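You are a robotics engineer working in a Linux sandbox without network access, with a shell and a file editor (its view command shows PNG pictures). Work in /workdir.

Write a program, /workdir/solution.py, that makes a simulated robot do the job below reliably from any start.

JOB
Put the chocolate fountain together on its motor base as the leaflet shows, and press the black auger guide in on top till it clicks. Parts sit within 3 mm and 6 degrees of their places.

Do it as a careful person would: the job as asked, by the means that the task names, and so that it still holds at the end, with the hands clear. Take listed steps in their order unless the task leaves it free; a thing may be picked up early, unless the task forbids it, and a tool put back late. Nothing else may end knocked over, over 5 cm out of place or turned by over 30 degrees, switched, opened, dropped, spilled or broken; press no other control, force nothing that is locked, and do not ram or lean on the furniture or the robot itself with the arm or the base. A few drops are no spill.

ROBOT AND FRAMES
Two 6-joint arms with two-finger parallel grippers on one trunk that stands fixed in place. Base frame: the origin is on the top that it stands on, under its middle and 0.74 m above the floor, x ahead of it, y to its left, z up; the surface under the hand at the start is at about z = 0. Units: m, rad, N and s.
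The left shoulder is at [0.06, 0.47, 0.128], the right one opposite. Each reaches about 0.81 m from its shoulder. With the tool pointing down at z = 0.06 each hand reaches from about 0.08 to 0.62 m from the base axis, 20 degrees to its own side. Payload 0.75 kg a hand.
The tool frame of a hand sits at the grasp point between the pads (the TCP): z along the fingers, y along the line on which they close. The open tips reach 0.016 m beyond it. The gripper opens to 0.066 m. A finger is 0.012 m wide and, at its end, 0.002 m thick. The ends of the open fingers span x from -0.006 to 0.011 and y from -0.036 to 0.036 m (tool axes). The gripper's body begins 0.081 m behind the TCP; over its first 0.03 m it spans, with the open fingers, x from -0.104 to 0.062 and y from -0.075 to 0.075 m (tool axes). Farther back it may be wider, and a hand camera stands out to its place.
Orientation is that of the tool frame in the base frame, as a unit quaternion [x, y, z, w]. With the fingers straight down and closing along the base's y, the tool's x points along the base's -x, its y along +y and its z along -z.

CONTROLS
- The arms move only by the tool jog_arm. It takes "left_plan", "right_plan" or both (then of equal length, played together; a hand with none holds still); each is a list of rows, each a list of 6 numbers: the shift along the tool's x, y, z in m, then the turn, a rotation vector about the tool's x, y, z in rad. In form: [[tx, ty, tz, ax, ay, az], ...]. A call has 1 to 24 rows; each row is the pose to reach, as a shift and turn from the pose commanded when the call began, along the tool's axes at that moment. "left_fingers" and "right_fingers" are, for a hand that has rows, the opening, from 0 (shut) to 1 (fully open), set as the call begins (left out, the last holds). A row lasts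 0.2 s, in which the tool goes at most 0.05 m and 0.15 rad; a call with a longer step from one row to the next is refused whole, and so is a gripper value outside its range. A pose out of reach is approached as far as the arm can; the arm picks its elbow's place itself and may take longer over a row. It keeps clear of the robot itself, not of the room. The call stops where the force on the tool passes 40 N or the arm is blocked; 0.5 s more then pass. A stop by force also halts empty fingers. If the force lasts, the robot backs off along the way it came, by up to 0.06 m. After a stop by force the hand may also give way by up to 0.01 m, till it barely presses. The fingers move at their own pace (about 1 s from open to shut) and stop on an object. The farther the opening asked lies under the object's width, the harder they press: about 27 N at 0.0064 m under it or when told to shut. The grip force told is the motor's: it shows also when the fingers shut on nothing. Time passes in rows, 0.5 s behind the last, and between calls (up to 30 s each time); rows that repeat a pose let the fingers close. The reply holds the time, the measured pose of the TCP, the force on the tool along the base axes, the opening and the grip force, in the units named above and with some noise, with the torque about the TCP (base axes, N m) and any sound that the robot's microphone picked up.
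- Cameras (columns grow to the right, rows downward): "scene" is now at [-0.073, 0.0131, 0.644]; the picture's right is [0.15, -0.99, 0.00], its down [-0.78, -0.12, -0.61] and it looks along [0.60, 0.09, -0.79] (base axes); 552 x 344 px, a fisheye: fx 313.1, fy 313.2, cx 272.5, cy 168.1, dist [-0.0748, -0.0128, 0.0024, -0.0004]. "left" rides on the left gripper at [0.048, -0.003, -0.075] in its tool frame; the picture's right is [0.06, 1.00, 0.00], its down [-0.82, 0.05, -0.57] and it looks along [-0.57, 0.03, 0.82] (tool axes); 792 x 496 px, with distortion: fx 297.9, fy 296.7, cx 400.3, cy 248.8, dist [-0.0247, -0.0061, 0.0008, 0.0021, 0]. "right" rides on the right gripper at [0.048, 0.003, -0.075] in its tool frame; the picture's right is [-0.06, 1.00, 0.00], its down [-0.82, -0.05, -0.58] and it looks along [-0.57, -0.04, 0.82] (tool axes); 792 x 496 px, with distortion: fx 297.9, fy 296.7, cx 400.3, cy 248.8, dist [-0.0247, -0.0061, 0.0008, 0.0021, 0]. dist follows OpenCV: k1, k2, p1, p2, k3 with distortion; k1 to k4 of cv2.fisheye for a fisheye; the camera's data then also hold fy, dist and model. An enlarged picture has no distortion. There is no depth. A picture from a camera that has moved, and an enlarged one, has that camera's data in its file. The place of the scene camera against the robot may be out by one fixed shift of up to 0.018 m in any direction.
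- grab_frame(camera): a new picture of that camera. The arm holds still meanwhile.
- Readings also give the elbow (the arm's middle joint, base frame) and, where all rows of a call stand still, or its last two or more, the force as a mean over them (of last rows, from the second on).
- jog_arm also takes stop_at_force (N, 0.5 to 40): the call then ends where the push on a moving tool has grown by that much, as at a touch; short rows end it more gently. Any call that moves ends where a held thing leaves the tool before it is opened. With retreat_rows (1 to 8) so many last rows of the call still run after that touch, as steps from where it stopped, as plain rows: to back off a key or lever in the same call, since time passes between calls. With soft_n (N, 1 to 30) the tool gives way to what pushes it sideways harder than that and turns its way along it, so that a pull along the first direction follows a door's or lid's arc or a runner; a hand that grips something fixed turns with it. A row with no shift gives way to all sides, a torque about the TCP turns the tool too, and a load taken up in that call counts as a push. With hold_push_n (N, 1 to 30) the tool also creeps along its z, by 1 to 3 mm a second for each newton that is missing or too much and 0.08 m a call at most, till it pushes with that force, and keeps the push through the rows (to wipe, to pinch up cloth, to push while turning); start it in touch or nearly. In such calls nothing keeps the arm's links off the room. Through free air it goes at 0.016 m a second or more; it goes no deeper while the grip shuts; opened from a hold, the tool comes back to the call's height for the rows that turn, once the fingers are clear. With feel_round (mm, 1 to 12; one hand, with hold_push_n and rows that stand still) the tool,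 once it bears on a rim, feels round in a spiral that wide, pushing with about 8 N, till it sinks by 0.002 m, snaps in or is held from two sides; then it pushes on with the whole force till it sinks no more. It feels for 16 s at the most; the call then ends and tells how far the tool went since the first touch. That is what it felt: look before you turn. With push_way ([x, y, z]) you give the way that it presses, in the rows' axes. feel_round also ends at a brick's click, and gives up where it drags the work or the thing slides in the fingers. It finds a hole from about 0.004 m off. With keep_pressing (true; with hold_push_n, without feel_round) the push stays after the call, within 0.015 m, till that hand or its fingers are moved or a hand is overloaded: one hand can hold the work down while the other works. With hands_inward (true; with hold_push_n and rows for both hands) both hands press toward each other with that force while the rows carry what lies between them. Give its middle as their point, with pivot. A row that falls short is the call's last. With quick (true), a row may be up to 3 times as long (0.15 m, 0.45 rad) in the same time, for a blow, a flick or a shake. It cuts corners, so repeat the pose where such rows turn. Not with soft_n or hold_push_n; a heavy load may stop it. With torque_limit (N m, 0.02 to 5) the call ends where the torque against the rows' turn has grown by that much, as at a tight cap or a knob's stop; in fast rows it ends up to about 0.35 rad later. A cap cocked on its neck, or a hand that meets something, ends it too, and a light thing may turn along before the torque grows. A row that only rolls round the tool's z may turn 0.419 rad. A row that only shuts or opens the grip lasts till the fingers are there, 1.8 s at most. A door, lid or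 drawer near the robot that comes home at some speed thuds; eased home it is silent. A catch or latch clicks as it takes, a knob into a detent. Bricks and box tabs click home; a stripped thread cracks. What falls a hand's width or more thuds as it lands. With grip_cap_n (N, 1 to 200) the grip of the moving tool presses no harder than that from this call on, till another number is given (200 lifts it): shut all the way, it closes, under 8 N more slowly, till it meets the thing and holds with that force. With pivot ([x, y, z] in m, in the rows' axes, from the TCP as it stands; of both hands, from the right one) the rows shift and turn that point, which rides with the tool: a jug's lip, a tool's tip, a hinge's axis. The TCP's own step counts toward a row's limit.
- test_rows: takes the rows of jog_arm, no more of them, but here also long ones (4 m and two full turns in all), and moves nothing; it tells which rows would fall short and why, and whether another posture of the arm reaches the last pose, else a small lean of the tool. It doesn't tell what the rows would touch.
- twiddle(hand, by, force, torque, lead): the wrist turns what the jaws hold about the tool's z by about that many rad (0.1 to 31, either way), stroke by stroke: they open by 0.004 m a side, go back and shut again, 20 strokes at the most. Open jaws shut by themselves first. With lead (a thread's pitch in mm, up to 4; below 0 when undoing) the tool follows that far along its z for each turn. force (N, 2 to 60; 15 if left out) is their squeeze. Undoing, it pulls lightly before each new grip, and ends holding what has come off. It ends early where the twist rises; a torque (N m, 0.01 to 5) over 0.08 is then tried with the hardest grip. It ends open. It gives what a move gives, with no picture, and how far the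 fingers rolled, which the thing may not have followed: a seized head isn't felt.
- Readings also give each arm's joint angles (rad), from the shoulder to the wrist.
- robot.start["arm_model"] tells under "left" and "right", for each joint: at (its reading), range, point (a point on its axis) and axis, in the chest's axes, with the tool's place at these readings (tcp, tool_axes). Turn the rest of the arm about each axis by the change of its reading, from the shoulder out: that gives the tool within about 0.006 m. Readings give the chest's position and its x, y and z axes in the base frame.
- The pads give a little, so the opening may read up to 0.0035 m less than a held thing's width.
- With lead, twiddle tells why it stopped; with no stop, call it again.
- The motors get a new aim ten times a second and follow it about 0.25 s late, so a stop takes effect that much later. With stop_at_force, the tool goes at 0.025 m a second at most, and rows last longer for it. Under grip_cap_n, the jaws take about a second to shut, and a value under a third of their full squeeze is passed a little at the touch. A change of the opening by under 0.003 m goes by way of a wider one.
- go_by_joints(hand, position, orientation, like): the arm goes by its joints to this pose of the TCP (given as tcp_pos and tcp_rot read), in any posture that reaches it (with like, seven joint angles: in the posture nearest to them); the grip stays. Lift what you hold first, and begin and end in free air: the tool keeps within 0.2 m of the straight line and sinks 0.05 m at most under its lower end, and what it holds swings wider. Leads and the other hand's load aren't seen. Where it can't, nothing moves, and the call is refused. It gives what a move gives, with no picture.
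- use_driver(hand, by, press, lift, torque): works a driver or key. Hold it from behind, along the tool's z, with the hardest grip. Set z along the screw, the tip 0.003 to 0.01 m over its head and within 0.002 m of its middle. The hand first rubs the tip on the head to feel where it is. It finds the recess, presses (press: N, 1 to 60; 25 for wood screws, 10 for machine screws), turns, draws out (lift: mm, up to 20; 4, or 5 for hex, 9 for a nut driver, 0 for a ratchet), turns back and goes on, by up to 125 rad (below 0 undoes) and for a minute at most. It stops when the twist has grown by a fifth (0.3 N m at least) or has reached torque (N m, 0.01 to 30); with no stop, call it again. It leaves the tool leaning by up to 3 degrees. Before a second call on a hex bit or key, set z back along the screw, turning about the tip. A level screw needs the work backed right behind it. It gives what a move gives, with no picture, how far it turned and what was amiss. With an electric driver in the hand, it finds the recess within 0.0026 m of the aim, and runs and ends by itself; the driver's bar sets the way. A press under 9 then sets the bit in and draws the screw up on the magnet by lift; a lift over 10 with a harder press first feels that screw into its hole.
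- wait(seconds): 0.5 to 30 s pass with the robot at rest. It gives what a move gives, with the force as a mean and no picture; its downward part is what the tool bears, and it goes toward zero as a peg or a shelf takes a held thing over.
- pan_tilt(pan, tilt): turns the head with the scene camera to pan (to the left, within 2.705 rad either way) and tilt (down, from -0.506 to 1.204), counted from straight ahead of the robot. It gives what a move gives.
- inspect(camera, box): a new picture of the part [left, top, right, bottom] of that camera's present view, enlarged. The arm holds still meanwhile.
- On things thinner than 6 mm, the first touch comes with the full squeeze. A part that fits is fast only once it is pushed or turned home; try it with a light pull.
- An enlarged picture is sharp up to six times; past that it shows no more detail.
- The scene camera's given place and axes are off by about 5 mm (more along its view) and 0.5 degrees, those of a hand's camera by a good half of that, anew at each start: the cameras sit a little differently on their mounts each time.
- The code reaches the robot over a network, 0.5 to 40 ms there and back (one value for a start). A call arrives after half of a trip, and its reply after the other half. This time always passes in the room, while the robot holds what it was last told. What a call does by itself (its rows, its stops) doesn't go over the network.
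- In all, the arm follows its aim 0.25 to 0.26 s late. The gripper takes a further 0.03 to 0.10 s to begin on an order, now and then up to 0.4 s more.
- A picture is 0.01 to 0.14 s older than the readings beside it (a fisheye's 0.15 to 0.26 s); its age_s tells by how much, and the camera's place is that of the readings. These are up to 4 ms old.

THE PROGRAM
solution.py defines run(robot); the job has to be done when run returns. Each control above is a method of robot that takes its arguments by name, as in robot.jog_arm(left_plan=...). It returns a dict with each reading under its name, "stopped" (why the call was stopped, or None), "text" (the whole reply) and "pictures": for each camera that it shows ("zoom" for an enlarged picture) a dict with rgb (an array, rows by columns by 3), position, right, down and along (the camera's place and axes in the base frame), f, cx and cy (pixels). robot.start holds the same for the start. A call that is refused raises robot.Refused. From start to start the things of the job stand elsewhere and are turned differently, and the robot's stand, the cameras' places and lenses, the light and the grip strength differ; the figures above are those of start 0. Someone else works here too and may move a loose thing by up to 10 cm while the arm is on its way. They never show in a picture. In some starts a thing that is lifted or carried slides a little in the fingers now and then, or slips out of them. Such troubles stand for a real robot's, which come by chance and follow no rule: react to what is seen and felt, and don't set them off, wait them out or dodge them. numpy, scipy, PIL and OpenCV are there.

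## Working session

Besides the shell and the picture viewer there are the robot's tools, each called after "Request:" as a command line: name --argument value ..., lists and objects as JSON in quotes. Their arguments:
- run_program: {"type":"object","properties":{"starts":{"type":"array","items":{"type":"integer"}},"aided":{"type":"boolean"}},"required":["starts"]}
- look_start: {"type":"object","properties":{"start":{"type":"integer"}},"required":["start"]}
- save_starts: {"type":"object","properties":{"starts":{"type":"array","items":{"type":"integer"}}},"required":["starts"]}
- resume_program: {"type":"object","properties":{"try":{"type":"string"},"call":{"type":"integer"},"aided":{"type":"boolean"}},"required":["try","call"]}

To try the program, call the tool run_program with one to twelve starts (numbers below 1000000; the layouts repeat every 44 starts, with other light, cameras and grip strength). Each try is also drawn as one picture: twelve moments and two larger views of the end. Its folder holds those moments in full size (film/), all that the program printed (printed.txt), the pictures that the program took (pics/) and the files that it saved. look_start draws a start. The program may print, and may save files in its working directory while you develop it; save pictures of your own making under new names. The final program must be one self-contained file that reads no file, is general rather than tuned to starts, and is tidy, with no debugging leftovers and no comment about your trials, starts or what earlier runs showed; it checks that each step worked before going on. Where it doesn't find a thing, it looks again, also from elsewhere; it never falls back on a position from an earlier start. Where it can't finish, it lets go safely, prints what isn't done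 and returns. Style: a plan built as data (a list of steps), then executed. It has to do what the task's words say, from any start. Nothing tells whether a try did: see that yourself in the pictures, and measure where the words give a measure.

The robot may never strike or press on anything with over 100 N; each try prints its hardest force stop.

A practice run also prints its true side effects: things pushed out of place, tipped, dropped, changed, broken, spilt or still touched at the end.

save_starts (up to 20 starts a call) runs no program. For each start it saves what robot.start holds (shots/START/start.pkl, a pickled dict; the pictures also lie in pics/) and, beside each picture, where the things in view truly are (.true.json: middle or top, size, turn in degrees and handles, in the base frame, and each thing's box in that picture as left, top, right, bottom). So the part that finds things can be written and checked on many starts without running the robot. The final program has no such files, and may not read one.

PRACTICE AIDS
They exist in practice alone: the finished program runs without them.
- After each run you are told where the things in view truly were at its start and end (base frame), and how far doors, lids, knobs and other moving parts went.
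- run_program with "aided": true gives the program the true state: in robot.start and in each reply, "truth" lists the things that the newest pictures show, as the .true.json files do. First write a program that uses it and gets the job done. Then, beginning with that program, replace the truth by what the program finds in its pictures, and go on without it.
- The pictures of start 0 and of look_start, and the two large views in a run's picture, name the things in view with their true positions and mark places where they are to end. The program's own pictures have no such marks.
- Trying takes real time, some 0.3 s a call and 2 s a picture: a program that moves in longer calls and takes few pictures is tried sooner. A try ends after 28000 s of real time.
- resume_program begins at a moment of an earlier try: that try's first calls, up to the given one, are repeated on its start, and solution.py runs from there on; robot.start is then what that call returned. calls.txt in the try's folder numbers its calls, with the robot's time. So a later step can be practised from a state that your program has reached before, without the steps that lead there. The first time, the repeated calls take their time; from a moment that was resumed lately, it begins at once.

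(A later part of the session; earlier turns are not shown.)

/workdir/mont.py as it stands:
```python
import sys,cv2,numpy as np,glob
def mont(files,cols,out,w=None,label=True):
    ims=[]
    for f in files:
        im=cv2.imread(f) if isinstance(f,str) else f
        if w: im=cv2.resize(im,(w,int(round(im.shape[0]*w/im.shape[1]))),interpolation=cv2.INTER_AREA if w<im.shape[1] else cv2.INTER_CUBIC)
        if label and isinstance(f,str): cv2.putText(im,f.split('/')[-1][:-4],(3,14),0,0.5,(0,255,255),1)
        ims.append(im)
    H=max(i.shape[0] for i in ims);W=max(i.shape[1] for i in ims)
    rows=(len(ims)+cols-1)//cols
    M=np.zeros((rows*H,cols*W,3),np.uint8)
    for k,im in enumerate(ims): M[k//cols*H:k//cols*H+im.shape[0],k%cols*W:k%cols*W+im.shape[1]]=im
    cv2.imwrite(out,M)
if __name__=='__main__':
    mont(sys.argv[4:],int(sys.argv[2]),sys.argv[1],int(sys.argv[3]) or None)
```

```bash
cd /workdir; python3 mont.py /tmp/m.png 3 520 runs/031_start0/film/11* runs/031_start1/film/11* runs/031_start9/film/11* runs/031_start12/film/11* runs/031_start21/film/11*; sed -n '/c225/,$p' runs/031_start1/dbg.txt | cut -c1-190 | grep -vE "confirm (auger|small|large|medium|crown)" | tail -62
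```

```text
c253 #128 train_on_tower Stack score 0.67 n665 moved [0.1 -0.1 0.2 -0.4 0.4]
c257 #129 candidates column 1 1s 0.24[-8 -31]0 0.21[572 247]0 0.20[344 380]0 0.19[23 23]0 true [0.07, -0.044, 0.026]
c257 RIVAL column 0.24
c258 #130 confirm column score 0.20 n405 moved [-1.1 -4.1 -0.3 0.1 0.6] at [-9 -35 74] tilt 0
c258 #131 candidates column 336 60s 0.89[237 370]92 0.88[228 365]92 0.87[210 354]92 0.87[220 360]92 true [0.07, -0.044, 0.026]
c259 #132 confirm column score 0.05 n154 moved [29.7 -17.4 1.4 6.7 4.4] at [266 353 31] tilt 91
c259 #133 confirm column score 0.05 n227 moved [27.1 6.4 2.6 15.3 9.1] at [263 377 30] tilt 89
c260   left travel_ miss [-1.3 0.2 1.1 -6.5 1.6] F [3.2 -1.1 2.8] gap [65.9]
c261   right travel_ miss [0.6 -0.0 6.7 21.8 -18.4] F [-1.1 -4.9 -4.1] gap [65.9]
c263 #134 train_on_tower Stack score 0.61 n717 moved [3.8 -2.3 -3.7 -4.6 -16.4]
c264 #135 train_on_tower Stack score 0.60 n958 moved [-0.9 -3.0 1.2 -5.4 1.6]
c268 #136 candidates column 1 1s 0.27[-12 29]0 0.25[5 -2]0 0.25[254 235]0 0.22[21 -28]0 true [0.07, -0.044, 0.026]
c268 RIVAL column 0.27
c269 #137 confirm column score 0.24 n307 moved [0.1 0.0 0.2 0.4 -0.5] at [-12 29 74] tilt 0
c269 #138 candidates column 336 62s 0.38[132 -88]29 0.36[303 -364]48 0.36[298 -366]48 0.32[137 -87]31 true [0.07, -0.044, 0.026]
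c270   right travel_ miss [2.5 1.4 -3.6 5.3 15.3] F [5.7 1.0 2.9] gap [65.9]
c270 TROUBLE Trouble: the column isn't to be seen.
c270 ===== again state_270 real 1063s cpu 447s {'left': '[-2 -3 11 13 -5 -34]', 'right': '[17 -9 16 -54 15 51]'}
c272 #139 follow_tower Stack score 0.74 n815 moved [0.1 0.1 0.3 -0.7 1.8]
c280 #148 train_on_tower Stack score 0.62 n757 moved [0.8 -1.5 -0.5 -3.9 1.9]
c281 #149 train_on_tower Stack score 0.65 n880 moved [0.3 0.8 0.5 3.4 -1.4]
c284 #150 see_on_tower column score 0.12 n764 moved [-5.7 10.0 118.1 36.8 -0.7] SEAT [-5.7 10.0 118.1 36.8 -0.7] ERR [173.3 187.3 232.3] tilt 96 A [0.9 0.5 -1.6] [0.1 -0.2 -0.0]
c290 #151 candidates column 1 1s 0.23[4 -13]0 0.23[273 -431]0 0.22[207 -376]0 0.22[-2 -13]0 true [0.07, -0.044, 0.026]
c290 RIVAL column 0.23
c291 #152 confirm column score 0.18 n881 moved [-2.7 2.2 0.2 1.6 -0.8] at [2 -11 74] tilt 0
c291 #153 candidates column 336 65s 0.53[71 -49]95 0.36[68 -48]94 0.26[336 385]38 0.25[339 390]40 true [0.07, -0.044, 0.026]
c292 #154 confirm column score 0.63 n298 moved [0.2 0.2 0.5 2.9 -0.6] at [72 -49 23] tilt 95
c292 #155 confirm column score 0.24 n407 moved [4.4 -22.0 -4.5 -47.7 9.0] at [75 -71 15] tilt 88
c293 #156 follow_tower Stack score 0.74 n819 moved [-0.1 -0.1 0.4 -0.8 2.1]
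c293 move column 1.54 right [1.49 -0.21 2.07 0.19 0.85 0.05] [1.06 0.44 1.56 0.87 2.05 0.83] [0 0 142] lean -71
c294   right travel_ miss [2.9 -3.4 1.5 6.7 -3.1] F [1.4 5.5 1.0] gap [65.9]
c295   aim_at gauge moved [-0.1 -0.4 1.1] F [1.4 5.5 1.0] [0.8 5.5 -0.2] dt 0.8
c296   right go miss [1.2 2.5 -1.1 -0.6 0.6] F [-0.1 0.5 -4.7] gap [65.9]
c297   right go miss [-0.7 -1.5 2.2 2.7 -0.3] F [1.1 0.1 2.5] gap [65.9]
c298   right go miss [-0.3 1.7 0.7 5.8 -2.6] F [-1.2 0.0 -3.7] gap [65.9]
c299   right go miss [-0.1 -1.6 0.3 -2.3 2.6] F [1.5 0.3 1.9] gap [65.9]
c299   gauge 5 [4.0 6.8 6.5 3.1 1.0 2.9] q [1.48 -0.19 2.04 0.24 0.84 0.00] lead [-1.3 -13.7 -9.4 0.9 -1.4 -2.0]
c301 #157 look_before_grip column score 0.65 n491 moved [-2.7 1.2 0.1 13.7 -0.9]
c302   right bring_ miss [-0.8 0.2 -1.4 -1.1 -2.7] F [-0.2 0.3 3.8] gap [65.9]
c304 #158 look_before_grip column score 0.68 n631 moved [1.6 -1.3 1.5 -7.8 1.8]
c305   right approach_ miss [0.5 -1.3 -0.2 -1.2 4.0] F [0.2 0.1 3.3] gap [65.9]
c307 #159 look_before_grip column score 0.65 n578 moved [0.8 -0.4 1.1 1.2 -0.1]
c308   fingers right 0.000 gap [40.3]
c309 STOPPED jog_arm stopped in row 15 (right hand): the held thing left the tool
c310   aim_at play moved [-0.5 0.4 0.3] F [-0.4 -1.9 -1.6] [0.1 4.3 1.7] dt 0.8
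c310 TROUBLE Trouble: the right arm didn't get there: stopped in row 15 (right hand): the held thing left the tool; the commanded pose is now the measured one.
c310 ===== again state_310 real 1204s cpu 522s {'left': '[-2 -4 11 14 -3 -32]', 'right': '[17 -8 16 -56 16 50]'}
c312   right travel_ miss [1.5 2.2 0.9 14.3 6.9] F [4.4 0.5 2.4] gap [0.0]
c313   fingers right 0.066 gap [65.9]
c314 #160 follow_tower Stack score 0.74 n815 moved [0.1 0.1 0.3 -0.7 1.9]
c321 #169 confirm column score 0.11 n413 moved [3.0 -5.4 -0.4 8.6 -1.8] at [73 -54 23] tilt 96
c321 #170 confirm column score 0.08 n632 moved [-1.2 -10.7 -1.1 39.0 -9.7] at [68 -60 26] tilt 83
c327 #171 candidates column 1 1s 0.23[272 -431]0 0.23[272 -362]0 0.23[4 -13]0 0.22[207 -376]0 true [0.066, -0.157, 0.026]
c327 RIVAL column 0.23
c328 #172 confirm column score 0.18 n482 moved [-0.6 0.3 -0.1 0.5 -0.8] at [272 -431 74] tilt 0
c328 #173 candidates column 336 64s 0.58[68 -162]95 0.32[54 -116]77 0.30[55 -123]77 0.29[53 -146]76 true [0.066, -0.157, 0.026]
c329 #174 confirm column score 0.70 n313 moved [-0.2 0.2 1.1 0.9 0.1] at [68 -162 24] tilt 95
c329 #175 confirm column score 0.27 n480 moved [6.9 1.4 -2.2 -65.9 0.8] at [74 -160 16] tilt 89
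c330 #176 follow_tower Stack score 0.73 n819 moved [-0.1 -0.1 0.3 -0.6 2.1]
c330 TROUBLE Trouble: the column is out of reach.
c330 ===== again state_330 real 1308s cpu 589s {'left': '[-2 -4 11 14 -3 -32]', 'right': '[17 -8 16 -56 16 50]'}
c330 END real 1308s
```

View /tmp/m.png

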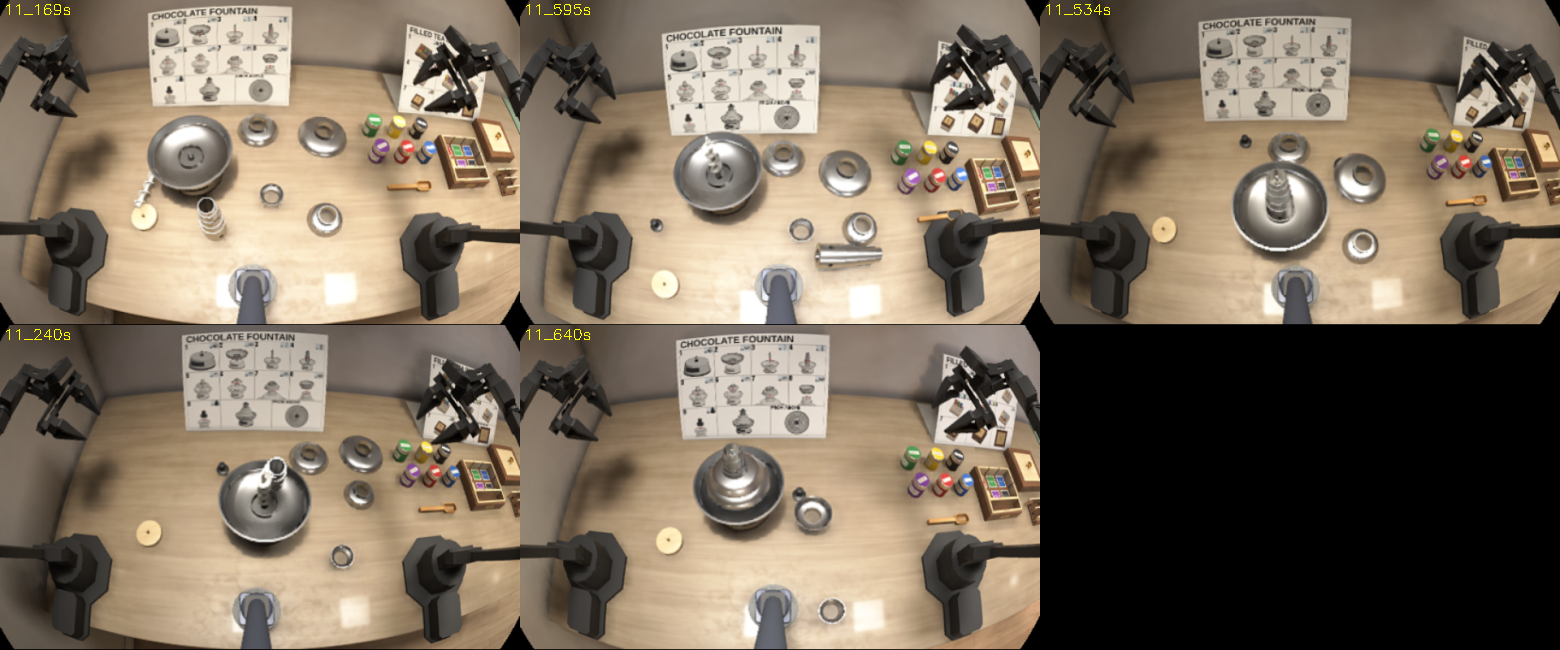

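```bash
cd /workdir; cat dev/vis.py; grep -n "follow_tower" runs/031_start18/dbg.txt | sed -n 5,12p; cat dev/t4.py dev/t6.py dev/t3.py
```

```text
# ---------------------------------------------------------------- geometry

UP = np.array([0.0, 0.0, 1.0])


def unit(v):
    return v / np.maximum(np.linalg.norm(v, axis=-1, keepdims=True), 1e-12)


def turn(rotvec):
    return Rotation.from_rotvec(rotvec).as_matrix()


def turn_between(a, b):
    """Rotation vector of the shortest turn from direction a to direction b."""
    cross = np.cross(a, b)
    return unit(cross) * np.arctan2(np.linalg.norm(cross), a @ b)


def about(axis, angle):
    """Rotation matrices about the x, y or z axis (0, 1, 2), one for each angle."""
    R = np.zeros(np.shape(angle) + (3, 3))
    i, j = (axis + 1) % 3, (axis + 2) % 3
    R[..., axis, axis] = 1
    R[..., i, i] = R[..., j, j] = np.cos(angle)
    R[..., j, i], R[..., i, j] = np.sin(angle), -np.sin(angle)
    return R


def rotation_vector(R):
    return Rotation.from_matrix(R).as_rotvec()


def pose(position, rotation=np.eye(3)):
    out = np.zeros(np.shape(position)[:-1] + (4, 4))
    out[..., :3, 3], out[..., :3, :3], out[..., 3, 3] = position, rotation, 1
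    return out


def inverse(T):
    return np.linalg.inv(T)


def apply(T, points):
    return np.asarray(points) @ T[:3, :3].T + T[:3, 3]


def grid(x, y, z, step):
    """Shifts that fill a box of these half sizes."""
    ticks = [np.arange(-(half // step), half // step + 0.5) * step for half in (x, y, z)]
    return np.stack(np.meshgrid(*ticks), -1).reshape(-1, 3)


def nudged(T, step):
    """T shifted by step[:3] and turned about its origin by step[3:], in the outer frame's axes."""
    return pose(T[:3, 3] + step[:3], turn(step[3:]) @ T[:3, :3])


def difference(T, goal):
    """The step that nudges T onto the goal."""
    return np.r_[goal[:3, 3] - T[:3, 3], rotation_vector(goal[:3, :3] @ T[:3, :3].T)]


def circle(count):
    """So many level unit vectors, all round."""
    return about(2, np.arange(count) * 2 * np.pi / count)[:, :, 0]


def raised(T, height):
    return pose(UP * height) @ T


def along(T, height):
    """The point at this height on T's axis."""
    return T[:3, 3] + T[:3, 2] * height


def standing(T):
    return T[2, 2] > 0.9


def tilt_of(T):
    return np.arctan2(np.hypot(*T[:2, 2]), T[2, 2])


def lying(T):
    return abs(T[2, 2]) < 0.9


def way_to(T, goal):
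    """The step that brings T's origin and z axis onto those of the goal."""
    return np.r_[goal[:3, 3] - T[:3, 3], turn_between(T[:3, 2], goal[:3, 2])]


# ---------------------------------------------------------------- shapes


class Shape:
    """A body of revolution, given in mm: its section, its sharp circles and its outlined walls.

    falls: the tilts at which it can come to rest when it has fallen over.
    rights: the tilts at which it can be let go on the table to end up standing."""

    spins = (0.0,)

    def __init__(self, section, circles, walls=(), falls=(), rights=()):
        self.section = self.corners = np.array(section, float) / 1000
        self.circles = np.array(circles, float).reshape(-1, 2) / 1000
        self.walls = np.array(walls, float).reshape(-1, 4) / 1000
        self.falls, self.rights = falls, rights
        self.radius, self.height = self.section.max(axis=0)
        self.hull = [(r, z) for r, z in self.section if (self.section >= (r, z)).all(axis=1).sum() == 1]

    def span(self, T):
        """The heights of the shape's lowest and highest point at the pose T."""
        middle, half = T[2, 3] + self.corners[:, 1] * T[2, 2], self.corners[:, 0] * np.hypot(*T[:2, 2])
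        return (middle - half).min(), (middle + half).max()

    def resting(self, turns):
        """For each of the turns, the pose in which the shape touches the table with its middle above the origin."""
        return np.array([raised(T, -self.span(T)[0]) for T in pose(-turns[:, :, 2] * self.height / 2, turns)])

    def cover(self, T):
        """Upright cylinders (x, y, radius, top) that cover the shape at the pose T."""
        if standing(T):
            return [(*T[:2, 3], radius, T[2, 3] + top) for radius, top in self.hull]
        return [(*along(T, z)[:2], self.radius, self.span(T)[1]) for z in np.linspace(0, self.height, 8)]

    def edges(self, eye, spacing):
        """Points and tangents of the lines that may show from eye, in the shape's frame."""
        points, tangents = [], []
        for r, z in self.circles:
            a = np.linspace(0, 2 * np.pi, int(np.clip(2 * np.pi * r / spacing, 16, 160)), endpoint=False)
            points.append(np.c_[r * np.cos(a), r * np.sin(a), np.full_like(a, z)])
            tangents.append(np.c_[-np.sin(a), np.cos(a), 0 * a])
        bearing, away = np.arctan2(eye[1], eye[0]), max(np.hypot(eye[0], eye[1]), 1e-6)
        for r0, z0, r1, z1 in self.walls:
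            cosine = (r0 + (r1 - r0) * (eye[2] - z0) / (z1 - z0)) / away
            if abs(cosine) < 1:
                count = int(np.clip(abs(z1 - z0) / spacing, 2, 40))
                t = (np.arange(count)[:, None] + 0.5) / count
                for a in bearing + np.arccos(cosine) * np.array([-1, 1]):
                    low, high = (np.array([r * np.cos(a), r * np.sin(a), z]) for r, z in ((r0, z0), (r1, z1)))
                    points.append(low + t * (high - low))
                    tangents.append(np.tile(unit(high - low), (count, 1)))
        return np.vstack(points), np.vstack(tangents)

    def hides(self, points, eye):
        """Which of the points, in the shape's frame, lie behind its surface as seen from eye."""
        ray = unit(eye - points)
        x, y, z = (points + 0.0012 * ray).T[:, :, None]
        dx, dy, dz = ray.T[:, :, None]
        (r0, z0), (r1, z1) = self.section[:-1].T, self.section[1:].T
        z1 = np.where(abs(z1 - z0) < 1e-6, z0 + 1e-6, z1)
        slope = (r1 - r0) / (z1 - z0)
        r, dr = r0 + slope * (z - z0), slope * dz
        a, b, c = dx * dx + dy * dy - dr * dr, x * dx + y * dy - r * dr, x * x + y * y - r * r
        disc = b * b - a * c
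        hidden = np.zeros(len(points), bool)
        for sign in (-1, 1):
            t = (-b + sign * np.sqrt(np.maximum(disc, 0))) / np.where(abs(a) < 1e-12, 1e-12, a)
            share = (z + t * dz - z0) / (z1 - z0)
            hidden |= ((disc > 0) & (t > 0) & (share >= 0) & (share <= 1)).any(axis=1)
        return hidden


class Screw(Shape):
    """A shaft with a right-handed flight, given in mm by its radius, ends, pitch and thickness."""

    spins = tuple(np.arange(16) * np.pi / 8)

    def __init__(self, section, circles, walls, flight):
        super().__init__(section, circles, walls, falls=[np.pi / 2])
        self.radius, self.low, self.high, self.pitch, self.thickness = np.array(flight) / 1000
        self.corners = np.vstack([self.section, (self.radius, self.low), (self.radius, self.high)])
        self.hull = [(self.radius, self.high), (0.005, self.height)]

    def edges(self, eye, spacing):
        rise = self.pitch / (2 * np.pi)
        a = np.arange(0, (self.high - self.low) / rise, np.clip(spacing / self.radius, 0.08, 0.4))
        rim = np.c_[self.radius * np.cos(a), self.radius * np.sin(a), self.low + rise * a]
        course = unit(np.c_[-rim[:, 1], rim[:, 0], np.full_like(a, rise)])
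        points, tangents = super().edges(eye, spacing)
        half = UP * self.thickness / 2
        return np.vstack([points, rim + half, rim - half]), np.vstack([tangents, course, course])

    def hides(self, points, eye):
        ray = unit(eye - points)
        level = np.maximum((ray[:, :2] ** 2).sum(1), 1e-6)
        middle = -(points[:, :2] * ray[:, :2]).sum(1) / level
        half = np.sqrt(np.maximum(middle ** 2 + (self.radius ** 2 - (points[:, :2] ** 2).sum(1)) / level, 0))
        t = np.linspace(np.maximum(middle - half, 0), np.maximum(middle + half, 0), 12, axis=1)
        x, y, z = np.moveaxis(points[:, None] + t[..., None] * ray[:, None], 2, 0)
        sheet = np.floor((z - self.low) / self.pitch - np.unwrap(np.arctan2(y, x)) / (2 * np.pi))
        crossed = (np.diff(sheet) != 0) & (z[:, 1:] > self.low) & (z[:, :-1] < self.high)
        return crossed.any(axis=1) | super().hides(points, eye)


class Stack:
    """Several shapes, each at its pose in one frame, taken as one body."""

    def __init__(self, members):
        self.members = members
        self.height = max(T[2, 3] + shape.height for shape, T in members)
        self.radius = max(shape.radius for shape, _ in members)

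    def edges(self, eye, spacing):
        found = [(T, *shape.edges(apply(inverse(T), eye), spacing)) for shape, T in self.members]
        return np.vstack([apply(T, p) for T, p, _ in found]), np.vstack([t @ T[:3, :3].T for T, _, t in found])

    def hides(self, points, eye):
        return hidden_by(self.members, points, eye)


class Fingertips:
    """The outline of the open fingers' ends as the hand's own camera sees it, in the tool frame."""

    height = 0.0
    lines = np.array([[(-1.3, 33, 15), (-10, 35, -14)], [(-2.2, 33, 15.1), (8.3, 33, 15.1)],
                      [(8.2, 35, 15), (15.7, 43, -14)]]) / 1000

    def edges(self, eye, spacing):
        lines = np.vstack([self.lines, self.lines * (1, -1, 1)])
        ways = lines[:, 1:] - lines[:, :1]
        points = lines[:, :1] + np.linspace(0.12, 0.88, 12)[:, None] * ways
        return points.reshape(-1, 3), np.repeat(unit(ways[:, 0]), 12, axis=0)

    def hides(self, points, eye):
        return np.zeros(len(points), bool)


class Balls:
    """A body made of balls (x, y, z, radius) that may stand in a camera's way."""

    def __init__(self, balls):
        self.balls = balls

    def hides(self, points, eye):
        centres, radii = self.balls[..., None, :, :3] - eye, self.balls[..., None, :, 3]
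        depth = (unit(points - eye)[:, None] * centres).sum(-1)
        distance = np.linalg.norm(centres, axis=-1)
        in_front = (depth > 0) & (depth < np.linalg.norm(points - eye, axis=1)[:, None])
        return (in_front & (distance ** 2 - depth ** 2 < radii ** 2) & (distance > 2 * radii)).any(axis=-1)


def hidden_by(bodies, points, eye):
    """Which points are hidden from eye by any of the (shape, pose) pairs."""
    hidden = np.zeros(len(points), bool)
    for shape, T in bodies:
        back = inverse(T)
        hidden[~hidden] = shape.hides(apply(back, points[~hidden]), apply(back, eye))
    return hidden


# ---------------------------------------------------------------- pictures


def camera_pose(picture):
    axes = Rotation.from_matrix(np.array([picture[k] for k in ("right", "down", "along")]).T)
    return pose(picture["position"], axes.as_matrix())


def joined(pictures, f):
    """One picture of focal length f made of enlarged pictures from one camera."""
    corners = [(np.array([(0, 0), p["rgb"].shape[1::-1]]) - (p["cx"], p["cy"])) * f / p["f"] for p in pictures]
    low, high = np.vstack(corners).min(0), np.vstack(corners).max(0)
    size = tuple(int(n) for n in high - low)
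    total, weight = np.zeros(size[::-1] + (3,), np.float32), np.full(size[::-1], 1e-6, np.float32)
    for picture, (corner, _) in zip(pictures, corners):
        rgb, scale = picture["rgb"].astype(np.float32), f / picture["f"]
        warp = np.c_[np.eye(2) * scale, corner - low]
        fade = np.outer(np.hanning(rgb.shape[0]), np.hanning(rgb.shape[1])).astype(np.float32) + 1e-3
        share = cv2.warpAffine(fade, warp, size)
        total += cv2.warpAffine(cv2.GaussianBlur(rgb, (0, 0), 0.4 / scale), warp, size) * share[..., None]
        weight += share
    return dict(pictures[0], rgb=total / weight[..., None], f=f, cx=-low[0], cy=-low[1])


class View:
    """An enlarged picture with its camera's pose and its edges."""

    def __init__(self, picture, camera):
        self.rgb = rgb = picture["rgb"]
        self.f, self.cx, self.cy = picture["f"], picture["cx"], picture["cy"]
        self.camera = camera
        self.anchor, self.doubt = camera[:3, 3], np.zeros((6, 6))
        self.height, self.width = rgb.shape[:2]
        tone = cv2.GaussianBlur(np.log(rgb.astype(np.float32) + 30), (0, 0), 0.8)
        gx, gy = (cv2.Sobel(tone, cv2.CV_32F, *order, scale=0.125) for order in ((1, 0), (0, 1)))
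        self.tensor = np.dstack([(gx * gx).mean(2), (gy * gy).mean(2), (gx * gy).mean(2)])
        self.noise = max(2.5 * float(np.sqrt(np.median(self.tensor[rgb.any(axis=2), :2].sum(1)))), 0.006)
        self.fields = {}

    def project(self, points):
        local = (points - self.camera[:3, 3]) @ self.camera[:3, :3]
        return local[..., :2] / np.maximum(local[..., 2:], 1e-3) * self.f + (self.cx, self.cy)

    def inside(self, pixels, margin):
        return ((pixels >= margin) & (pixels <= (self.width - 1 - margin, self.height - 1 - margin))).all(-1)

    def pixel_size(self, point):
        return max((point - self.camera[:3, 3]) @ self.camera[:3, 2], 0.02) / self.f

    def strength(self, gradient):
        return gradient ** 2 / (gradient ** 2 + self.noise ** 2)

    def field(self, blur):
        """The thinned edges as doubled-angle vectors, spread over blur pixels."""
        blur = round(float(blur) * 2) / 2
        if 0 not in self.fields:
            xx, yy, xy = np.moveaxis(self.tensor, 2, 0)
            size = np.sqrt(np.hypot(xx - yy, 2 * xy))
            angle = np.arctan2(2 * xy, xx - yy)
            u, v = np.meshgrid(np.arange(self.width, dtype=np.float32), np.arange(self.height, dtype=np.float32))
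            du, dv = np.cos(angle / 2), np.sin(angle / 2)
            ridge = ((size >= cv2.remap(size, u + du, v + dv, cv2.INTER_LINEAR))
                     & (size > cv2.remap(size, u - du, v - dv, cv2.INTER_LINEAR)))
            self.fields[0] = np.dstack([np.cos(angle), np.sin(angle)]) * (ridge * self.strength(size))[..., None]
        if blur not in self.fields:
            spread = cv2.GaussianBlur(self.fields[0], (0, 0), blur) * np.float32(2.5 * blur)
            self.fields[blur] = spread / np.maximum(1, np.linalg.norm(spread, axis=2, keepdims=True))
        return self.fields[blur]

    def forget(self, edges):
        """Leave those edges out of later searches that are in the field of an earlier view from the same place."""
        self.fields = {0: self.fields[0] * ((self.fields[0] * edges).sum(axis=2, keepdims=True) < 0.15)}

    def crossings(self, pixels, normals, reach):
        """Along each normal: the offsets of edges that run the same way, and their strengths."""
        steps = np.arange(-np.ceil(reach) - 1, np.ceil(reach) + 1.1, 0.5)
        at = (pixels[:, None] + steps[:, None] * normals[:, None]).astype(np.float32)
        xx, yy, xy = np.moveaxis(cv2.remap(self.tensor, at[..., 0], at[..., 1], cv2.INTER_CUBIC), 2, 0)
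        nx, ny = normals.T[:, :, None]
        square = np.maximum(xx * nx * nx + yy * ny * ny + 2 * xy * nx * ny, 0)
        size, agree = np.sqrt(square), np.clip(square / np.maximum(xx + yy, 1e-12), 0, 1)
        before, here, after = size[:, :-2], size[:, 1:-1], size[:, 2:]
        shift = 0.25 * (after - before) / np.maximum(2 * here - before - after, 1e-9)
        peak = (here > before) & (here >= after)
        return steps[1:-1] + shift * peak, peak * self.strength(here) * agree[:, 1:-1] ** 6


def outline(view, shape, T, others=(), spacing=5, margin=3):
    """World points and picture normals of the shape's edges that show, so many pixels within the view."""
    eye = view.camera[:3, 3]
    own_eye = apply(inverse(T), eye)
    points, tangents = shape.edges(own_eye, spacing * view.pixel_size(along(T, shape.height / 2)))
    keep = ~shape.hides(points, own_eye)
    points, tangents = apply(T, points[keep]), tangents[keep] @ T[:3, :3].T
    keep = view.inside(view.project(points), margin) & ~hidden_by(others, points, eye)
    points, tangents = points[keep], tangents[keep]
    course = unit(view.project(points + 1e-4 * tangents) - view.project(points))
    return points, np.c_[-course[:, 1], course[:, 0]]


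def match(view, points, normals, shifts, blur):
    """Mean agreement of the picture's edges with an outline, for each shift of it."""
    field = view.field(max(1.0, blur))
    doubled = np.c_[normals[:, 0] ** 2 - normals[:, 1] ** 2, 2 * normals[:, 0] * normals[:, 1]].astype(np.float32)
    own = ((points - view.camera[:3, 3]) @ view.camera[:3, :3]).astype(np.float32)
    moves = (shifts @ view.camera[:3, :3]).astype(np.float32)
    scores = []
    for block in np.array_split(moves, len(moves) // 4000 + 1):
        x, y, z = (block[:, k, None] + own[:, k] for k in range(3))
        z = np.float32(view.f) / np.maximum(z, np.float32(0.01))
        found = cv2.remap(field, x * z + np.float32(view.cx), y * z + np.float32(view.cy), cv2.INTER_LINEAR)
        scores.append(found.reshape(len(block), -1) @ doubled.ravel())
    return np.concatenate(scores) / len(points)


Fit = namedtuple("Fit", "pose score spread count")
PLAIN, SEEN, FAINT = 0.5, 0.42, 0.33
FREE = (0.01, 0.01, 0.01, 0.06, 0.06, 0.2)


def refine(views, shape, T, sigma, others=(), reach=0.002, prior=None):
    """Fit the shape's pose to the edges of the views. sigma: how far it may lie from the prior pose."""
    prior = T if prior is None else prior
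    stiffness = np.diag(1 / np.asarray(sigma, float) ** 2)
    normal, score, count = stiffness, 0.0, 0
    for width in (1.0, 0.45, 0.2):
        sets = []
        for view in views:
            points, normals = outline(view, shape, T, others)
            if len(points) < 6:
                continue
            pixels = view.project(points)
            arms = points - T[:3, 3]
            ways = [np.broadcast_to(e, arms.shape) for e in np.eye(3)] + [np.cross(e, arms) for e in np.eye(3)]
            slopes = np.array([((view.project(points + 1e-5 * w) - pixels) * normals).sum(1) for w in ways]).T * 1e5
            span = max(width * reach / view.pixel_size(points.mean(0)), 2.0)
            sets.append((slopes, span, *view.crossings(pixels, normals, 1.3 * span)))
        if not sets:
            return Fit(T, 0.0, np.linalg.inv(stiffness), 0)
        off, step = difference(T, prior), np.zeros(6)
        for tight in (0.55, 0.55, 0.45, 0.45, 0.35, 0.35):
            normal, pull, score, count = stiffness.copy(), stiffness @ off, 0.0, 0
            for slopes, span, offsets, strengths in sets:
                scale = max(tight * span, 0.8)
                miss = offsets - (slopes @ step)[:, None]
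                belief = strengths * np.exp(-0.5 * (miss / scale) ** 2)
                total = belief.sum(1) + 1e-9
                weight = total / (total + 0.3) / (3 * scale) ** 2
                normal += slopes.T @ (slopes * weight[:, None])
                pull += slopes.T @ (weight * (belief * offsets).sum(1) / total)
                score += (strengths * np.exp(-0.5 * (miss / 1.2) ** 2)).max(1).sum()
                count += len(slopes)
            step = np.linalg.solve(normal, pull)
        T = nudged(T, step)
    return Fit(T, score / count, np.linalg.inv(normal), count)


def peaks(views, shape, T, shifts, step, others, margin=3):
    """The two shifts of T at which the shape's outline agrees best with the views, as (score, pose)."""
    scores = np.zeros(len(shifts))
    for view in views:
        size = view.pixel_size(along(T, shape.height / 2))
        points, normals = outline(view, shape, T, others, max(7, step / size), margin)
        if len(points) >= 6:
            some = np.linspace(0, len(points) - 1, min(len(points), 130)).astype(int)
            scores += match(view, points[some], normals[some], shifts, 0.55 * step / size)
    found = []
    for _ in range(2):
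        best = scores.argmax()
        found.append((scores[best], pose(T[:3, 3] + shifts[best], T[:3, :3])))
        scores[np.linalg.norm(shifts - shifts[best], axis=1) < 2.5 * step] = -1
    return found


def best_fit(views, shape, candidates, sigma, others, reach, count):
    """Refine the most promising (score, pose) candidates and keep the best of them."""
    starts = [T for _, T in sorted(candidates, key=lambda candidate: -candidate[0])[:count]]
    fits = [refine(views, shape, T, sigma, others, reach) for T in starts]
    best = int(np.argmax([fit.score for fit in fits]))
    return refine(views, shape, fits[best].pose, sigma, others, 0.001, starts[best])


def seek(views, shape, starts, half, sigma, others=()):
    """The best fit of the shape within a box of these half sizes around any of the starting poses."""
    step = max(max(half) / 9, 0.0007)
    shifts = grid(*half, step)
    candidates = [peak for T in starts for peak in peaks(views, shape, T, shifts, step, others)]
    return best_fit(views, shape, candidates, sigma, others, step + 0.001, 2 + len(starts) // 3)


def blend(views, shape, T, prior, sigma, others):
    """Fit the shape near T in each view alone, and weigh the fits by how sure each of them and its camera is."""
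    normal = np.diag(1 / np.square(sigma))
    pull, score, count = normal @ difference(T, prior), 0.0, 0
    for view in views:
        fit = refine([view], shape, T, FREE, others, 0.004)
        if fit.score > FAINT and fit.count >= 50:
            lever = np.eye(6)
            lever[:3, 3:] = np.cross(T[:3, 3] - view.anchor, np.eye(3))
            depth = np.r_[T[:3, 3] - view.camera[:3, 3], 0, 0, 0] * 0.012
            weight = np.linalg.inv(4 * (fit.spread + lever @ view.doubt @ lever.T) + np.outer(depth, depth)
                                   + np.diag(np.repeat([0.0003, 0.003], 3) ** 2))
            normal, pull = normal + weight, pull + weight @ difference(T, fit.pose)
            score, count = max(score, fit.score), count + fit.count
    return Fit(nudged(T, np.linalg.solve(normal, pull)), score, np.linalg.inv(normal), count)
158:c173 #79 follow_tower Stack score 0.77 n811 moved [0.4 -0.1 0.0 3.8 1.8]
217:c255 #103 follow_tower Stack score 0.66 n750 moved [1.4 -0.1 -0.2 5.5 -1.1]
260:c315 #122 follow_tower Stack score 0.61 n629 moved [0.8 0.9 -0.2 5.6 -3.5]
285:c342 #129 follow_tower Stack score 0.41 n630 moved [0.2 -0.3 -0.1 4.5 -4.5]
286:c343 #130 follow_tower Stack score 0.50 n267 moved [0.1 -0.0 -0.0 1.1 0.1]
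289:c345 #131 follow_tower Stack score 0.41 n630 moved [0.2 -0.3 -0.2 4.3 -4.3]
290:c346 #132 follow_tower Stack score 0.50 n267 moved [0.1 0.0 -0.0 1.1 0.0]
301:c357 #142 follow_tower Stack score 0.65 n620 moved [0.3 -0.1 -0.3 3.7 -3.9]
exec(open('/workdir/dev/t3.py').read().split("if __name__")[0])
import glob
def cell_of(run):
    f=sorted(glob.glob(f'/workdir/runs/{run}/state_*.pkl'),key=lambda f:int(f.split('_')[-1][:-4]))[0]
    st=pickle.load(open(f,'rb'))
    class R: start=st['start']
    c=Cell(R); c.__dict__.update(st['cell'])
    for h,a in c.arms.items(): st['arms'][h].pop('shoulder'); a.__dict__.update(st['arms'][h])
    return c
if __name__=='__main__':
  for d in sorted(glob.glob('/workdir/runs/02[04]*')):
    run=d.split('/')[-1]; c=cell_of(run)
    v=c.view('scene',joined([pic(run,n) for n in range(11,17)],800))
    true=dict(c.poses); out=[]
    if 'column' not in true: true['column']=pose([0.462,0.204,0])
    c.poses={k:true[k] for k in ('basin',BASE)}
    for name in sorted(SHAPES,key=lambda n:-SHAPES[n].radius):
        if name in c.poses or name=='auger': continue
        C=c.candidates(v,name)
        good=[s for s,T in C if np.linalg.norm(T[:2,3]-true[name][:2,3])<0.01]; bad=[s for s,T in C if np.linalg.norm(T[:2,3]-true[name][:2,3])>=0.01]
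        out.append('%s %.2f/%.2f'%(name[:7],max(good,default=0),max(bad,default=0)))
        c.poses[name]=true[name]
    print(run,' | '.join(out))
exec(open('/workdir/dev/lib.py').read())
import time
def load(run,n):
    d=pickle.load(open('/workdir/runs/%s/dbg/%03d.pkl'%(run,n),'rb')); png,f,cx,cy,cam=d['pics'][0]
    v=View(dict(rgb=cv2.imdecode(png,1),f=f,cx=cx,cy=cy),cam)
    c=Cell.__new__(Cell); c.poses=dict(d['poses']); c.tower=d['tower']; oth=[(SHAPES[o] if isinstance(o,str) else Balls(o),T) for o,T in d['others']]; c.bodies=lambda w=():oth
    return d,v,c
def show(fits,h): return ' '.join('%.2f%s%.0f'%(f.score,np.round(along(f.pose,h/2)*1e3).astype(int),np.degrees(tilt_of(f.pose))) for f in fits[:6])
if __name__=='__main__':
  for n in map(int,sys.argv[2:]):
    d,v,c=load(sys.argv[1],n); sh=SHAPES[d['name']]; t=time.time()
    starts=[T for tilt in np.arange(0.45,1.8,0.16) for T in sh.resting(about(2,np.arange(48)*np.pi/24)@about(1,tilt))]
    fits=c.candidates(v,d['name'],starts); print(n,'%.0fs'%(time.time()-t),show(fits,sh.height),flush=True)
exec(open('/workdir/dev/lib.py').read())
import json,sys
from PIL import Image
def pic(run,n):
    d=json.load(open(f'/workdir/runs/{run}/pics/{n:03d}_zoom.json')); d['rgb']=np.array(Image.open(f'/workdir/runs/{run}/pics/{n:03d}_zoom.png').convert('RGB')); return d
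if __name__=='__main__':
    run='024_start11'
    print({k:v for k,v in pic(run,11).items() if k!='rgb'})
    P=joined([pic(run,n) for n in range(11,17)],800)
    Image.fromarray(np.uint8(P['rgb'])).save('/workdir/v/a.png'); print(P['rgb'].shape)
```

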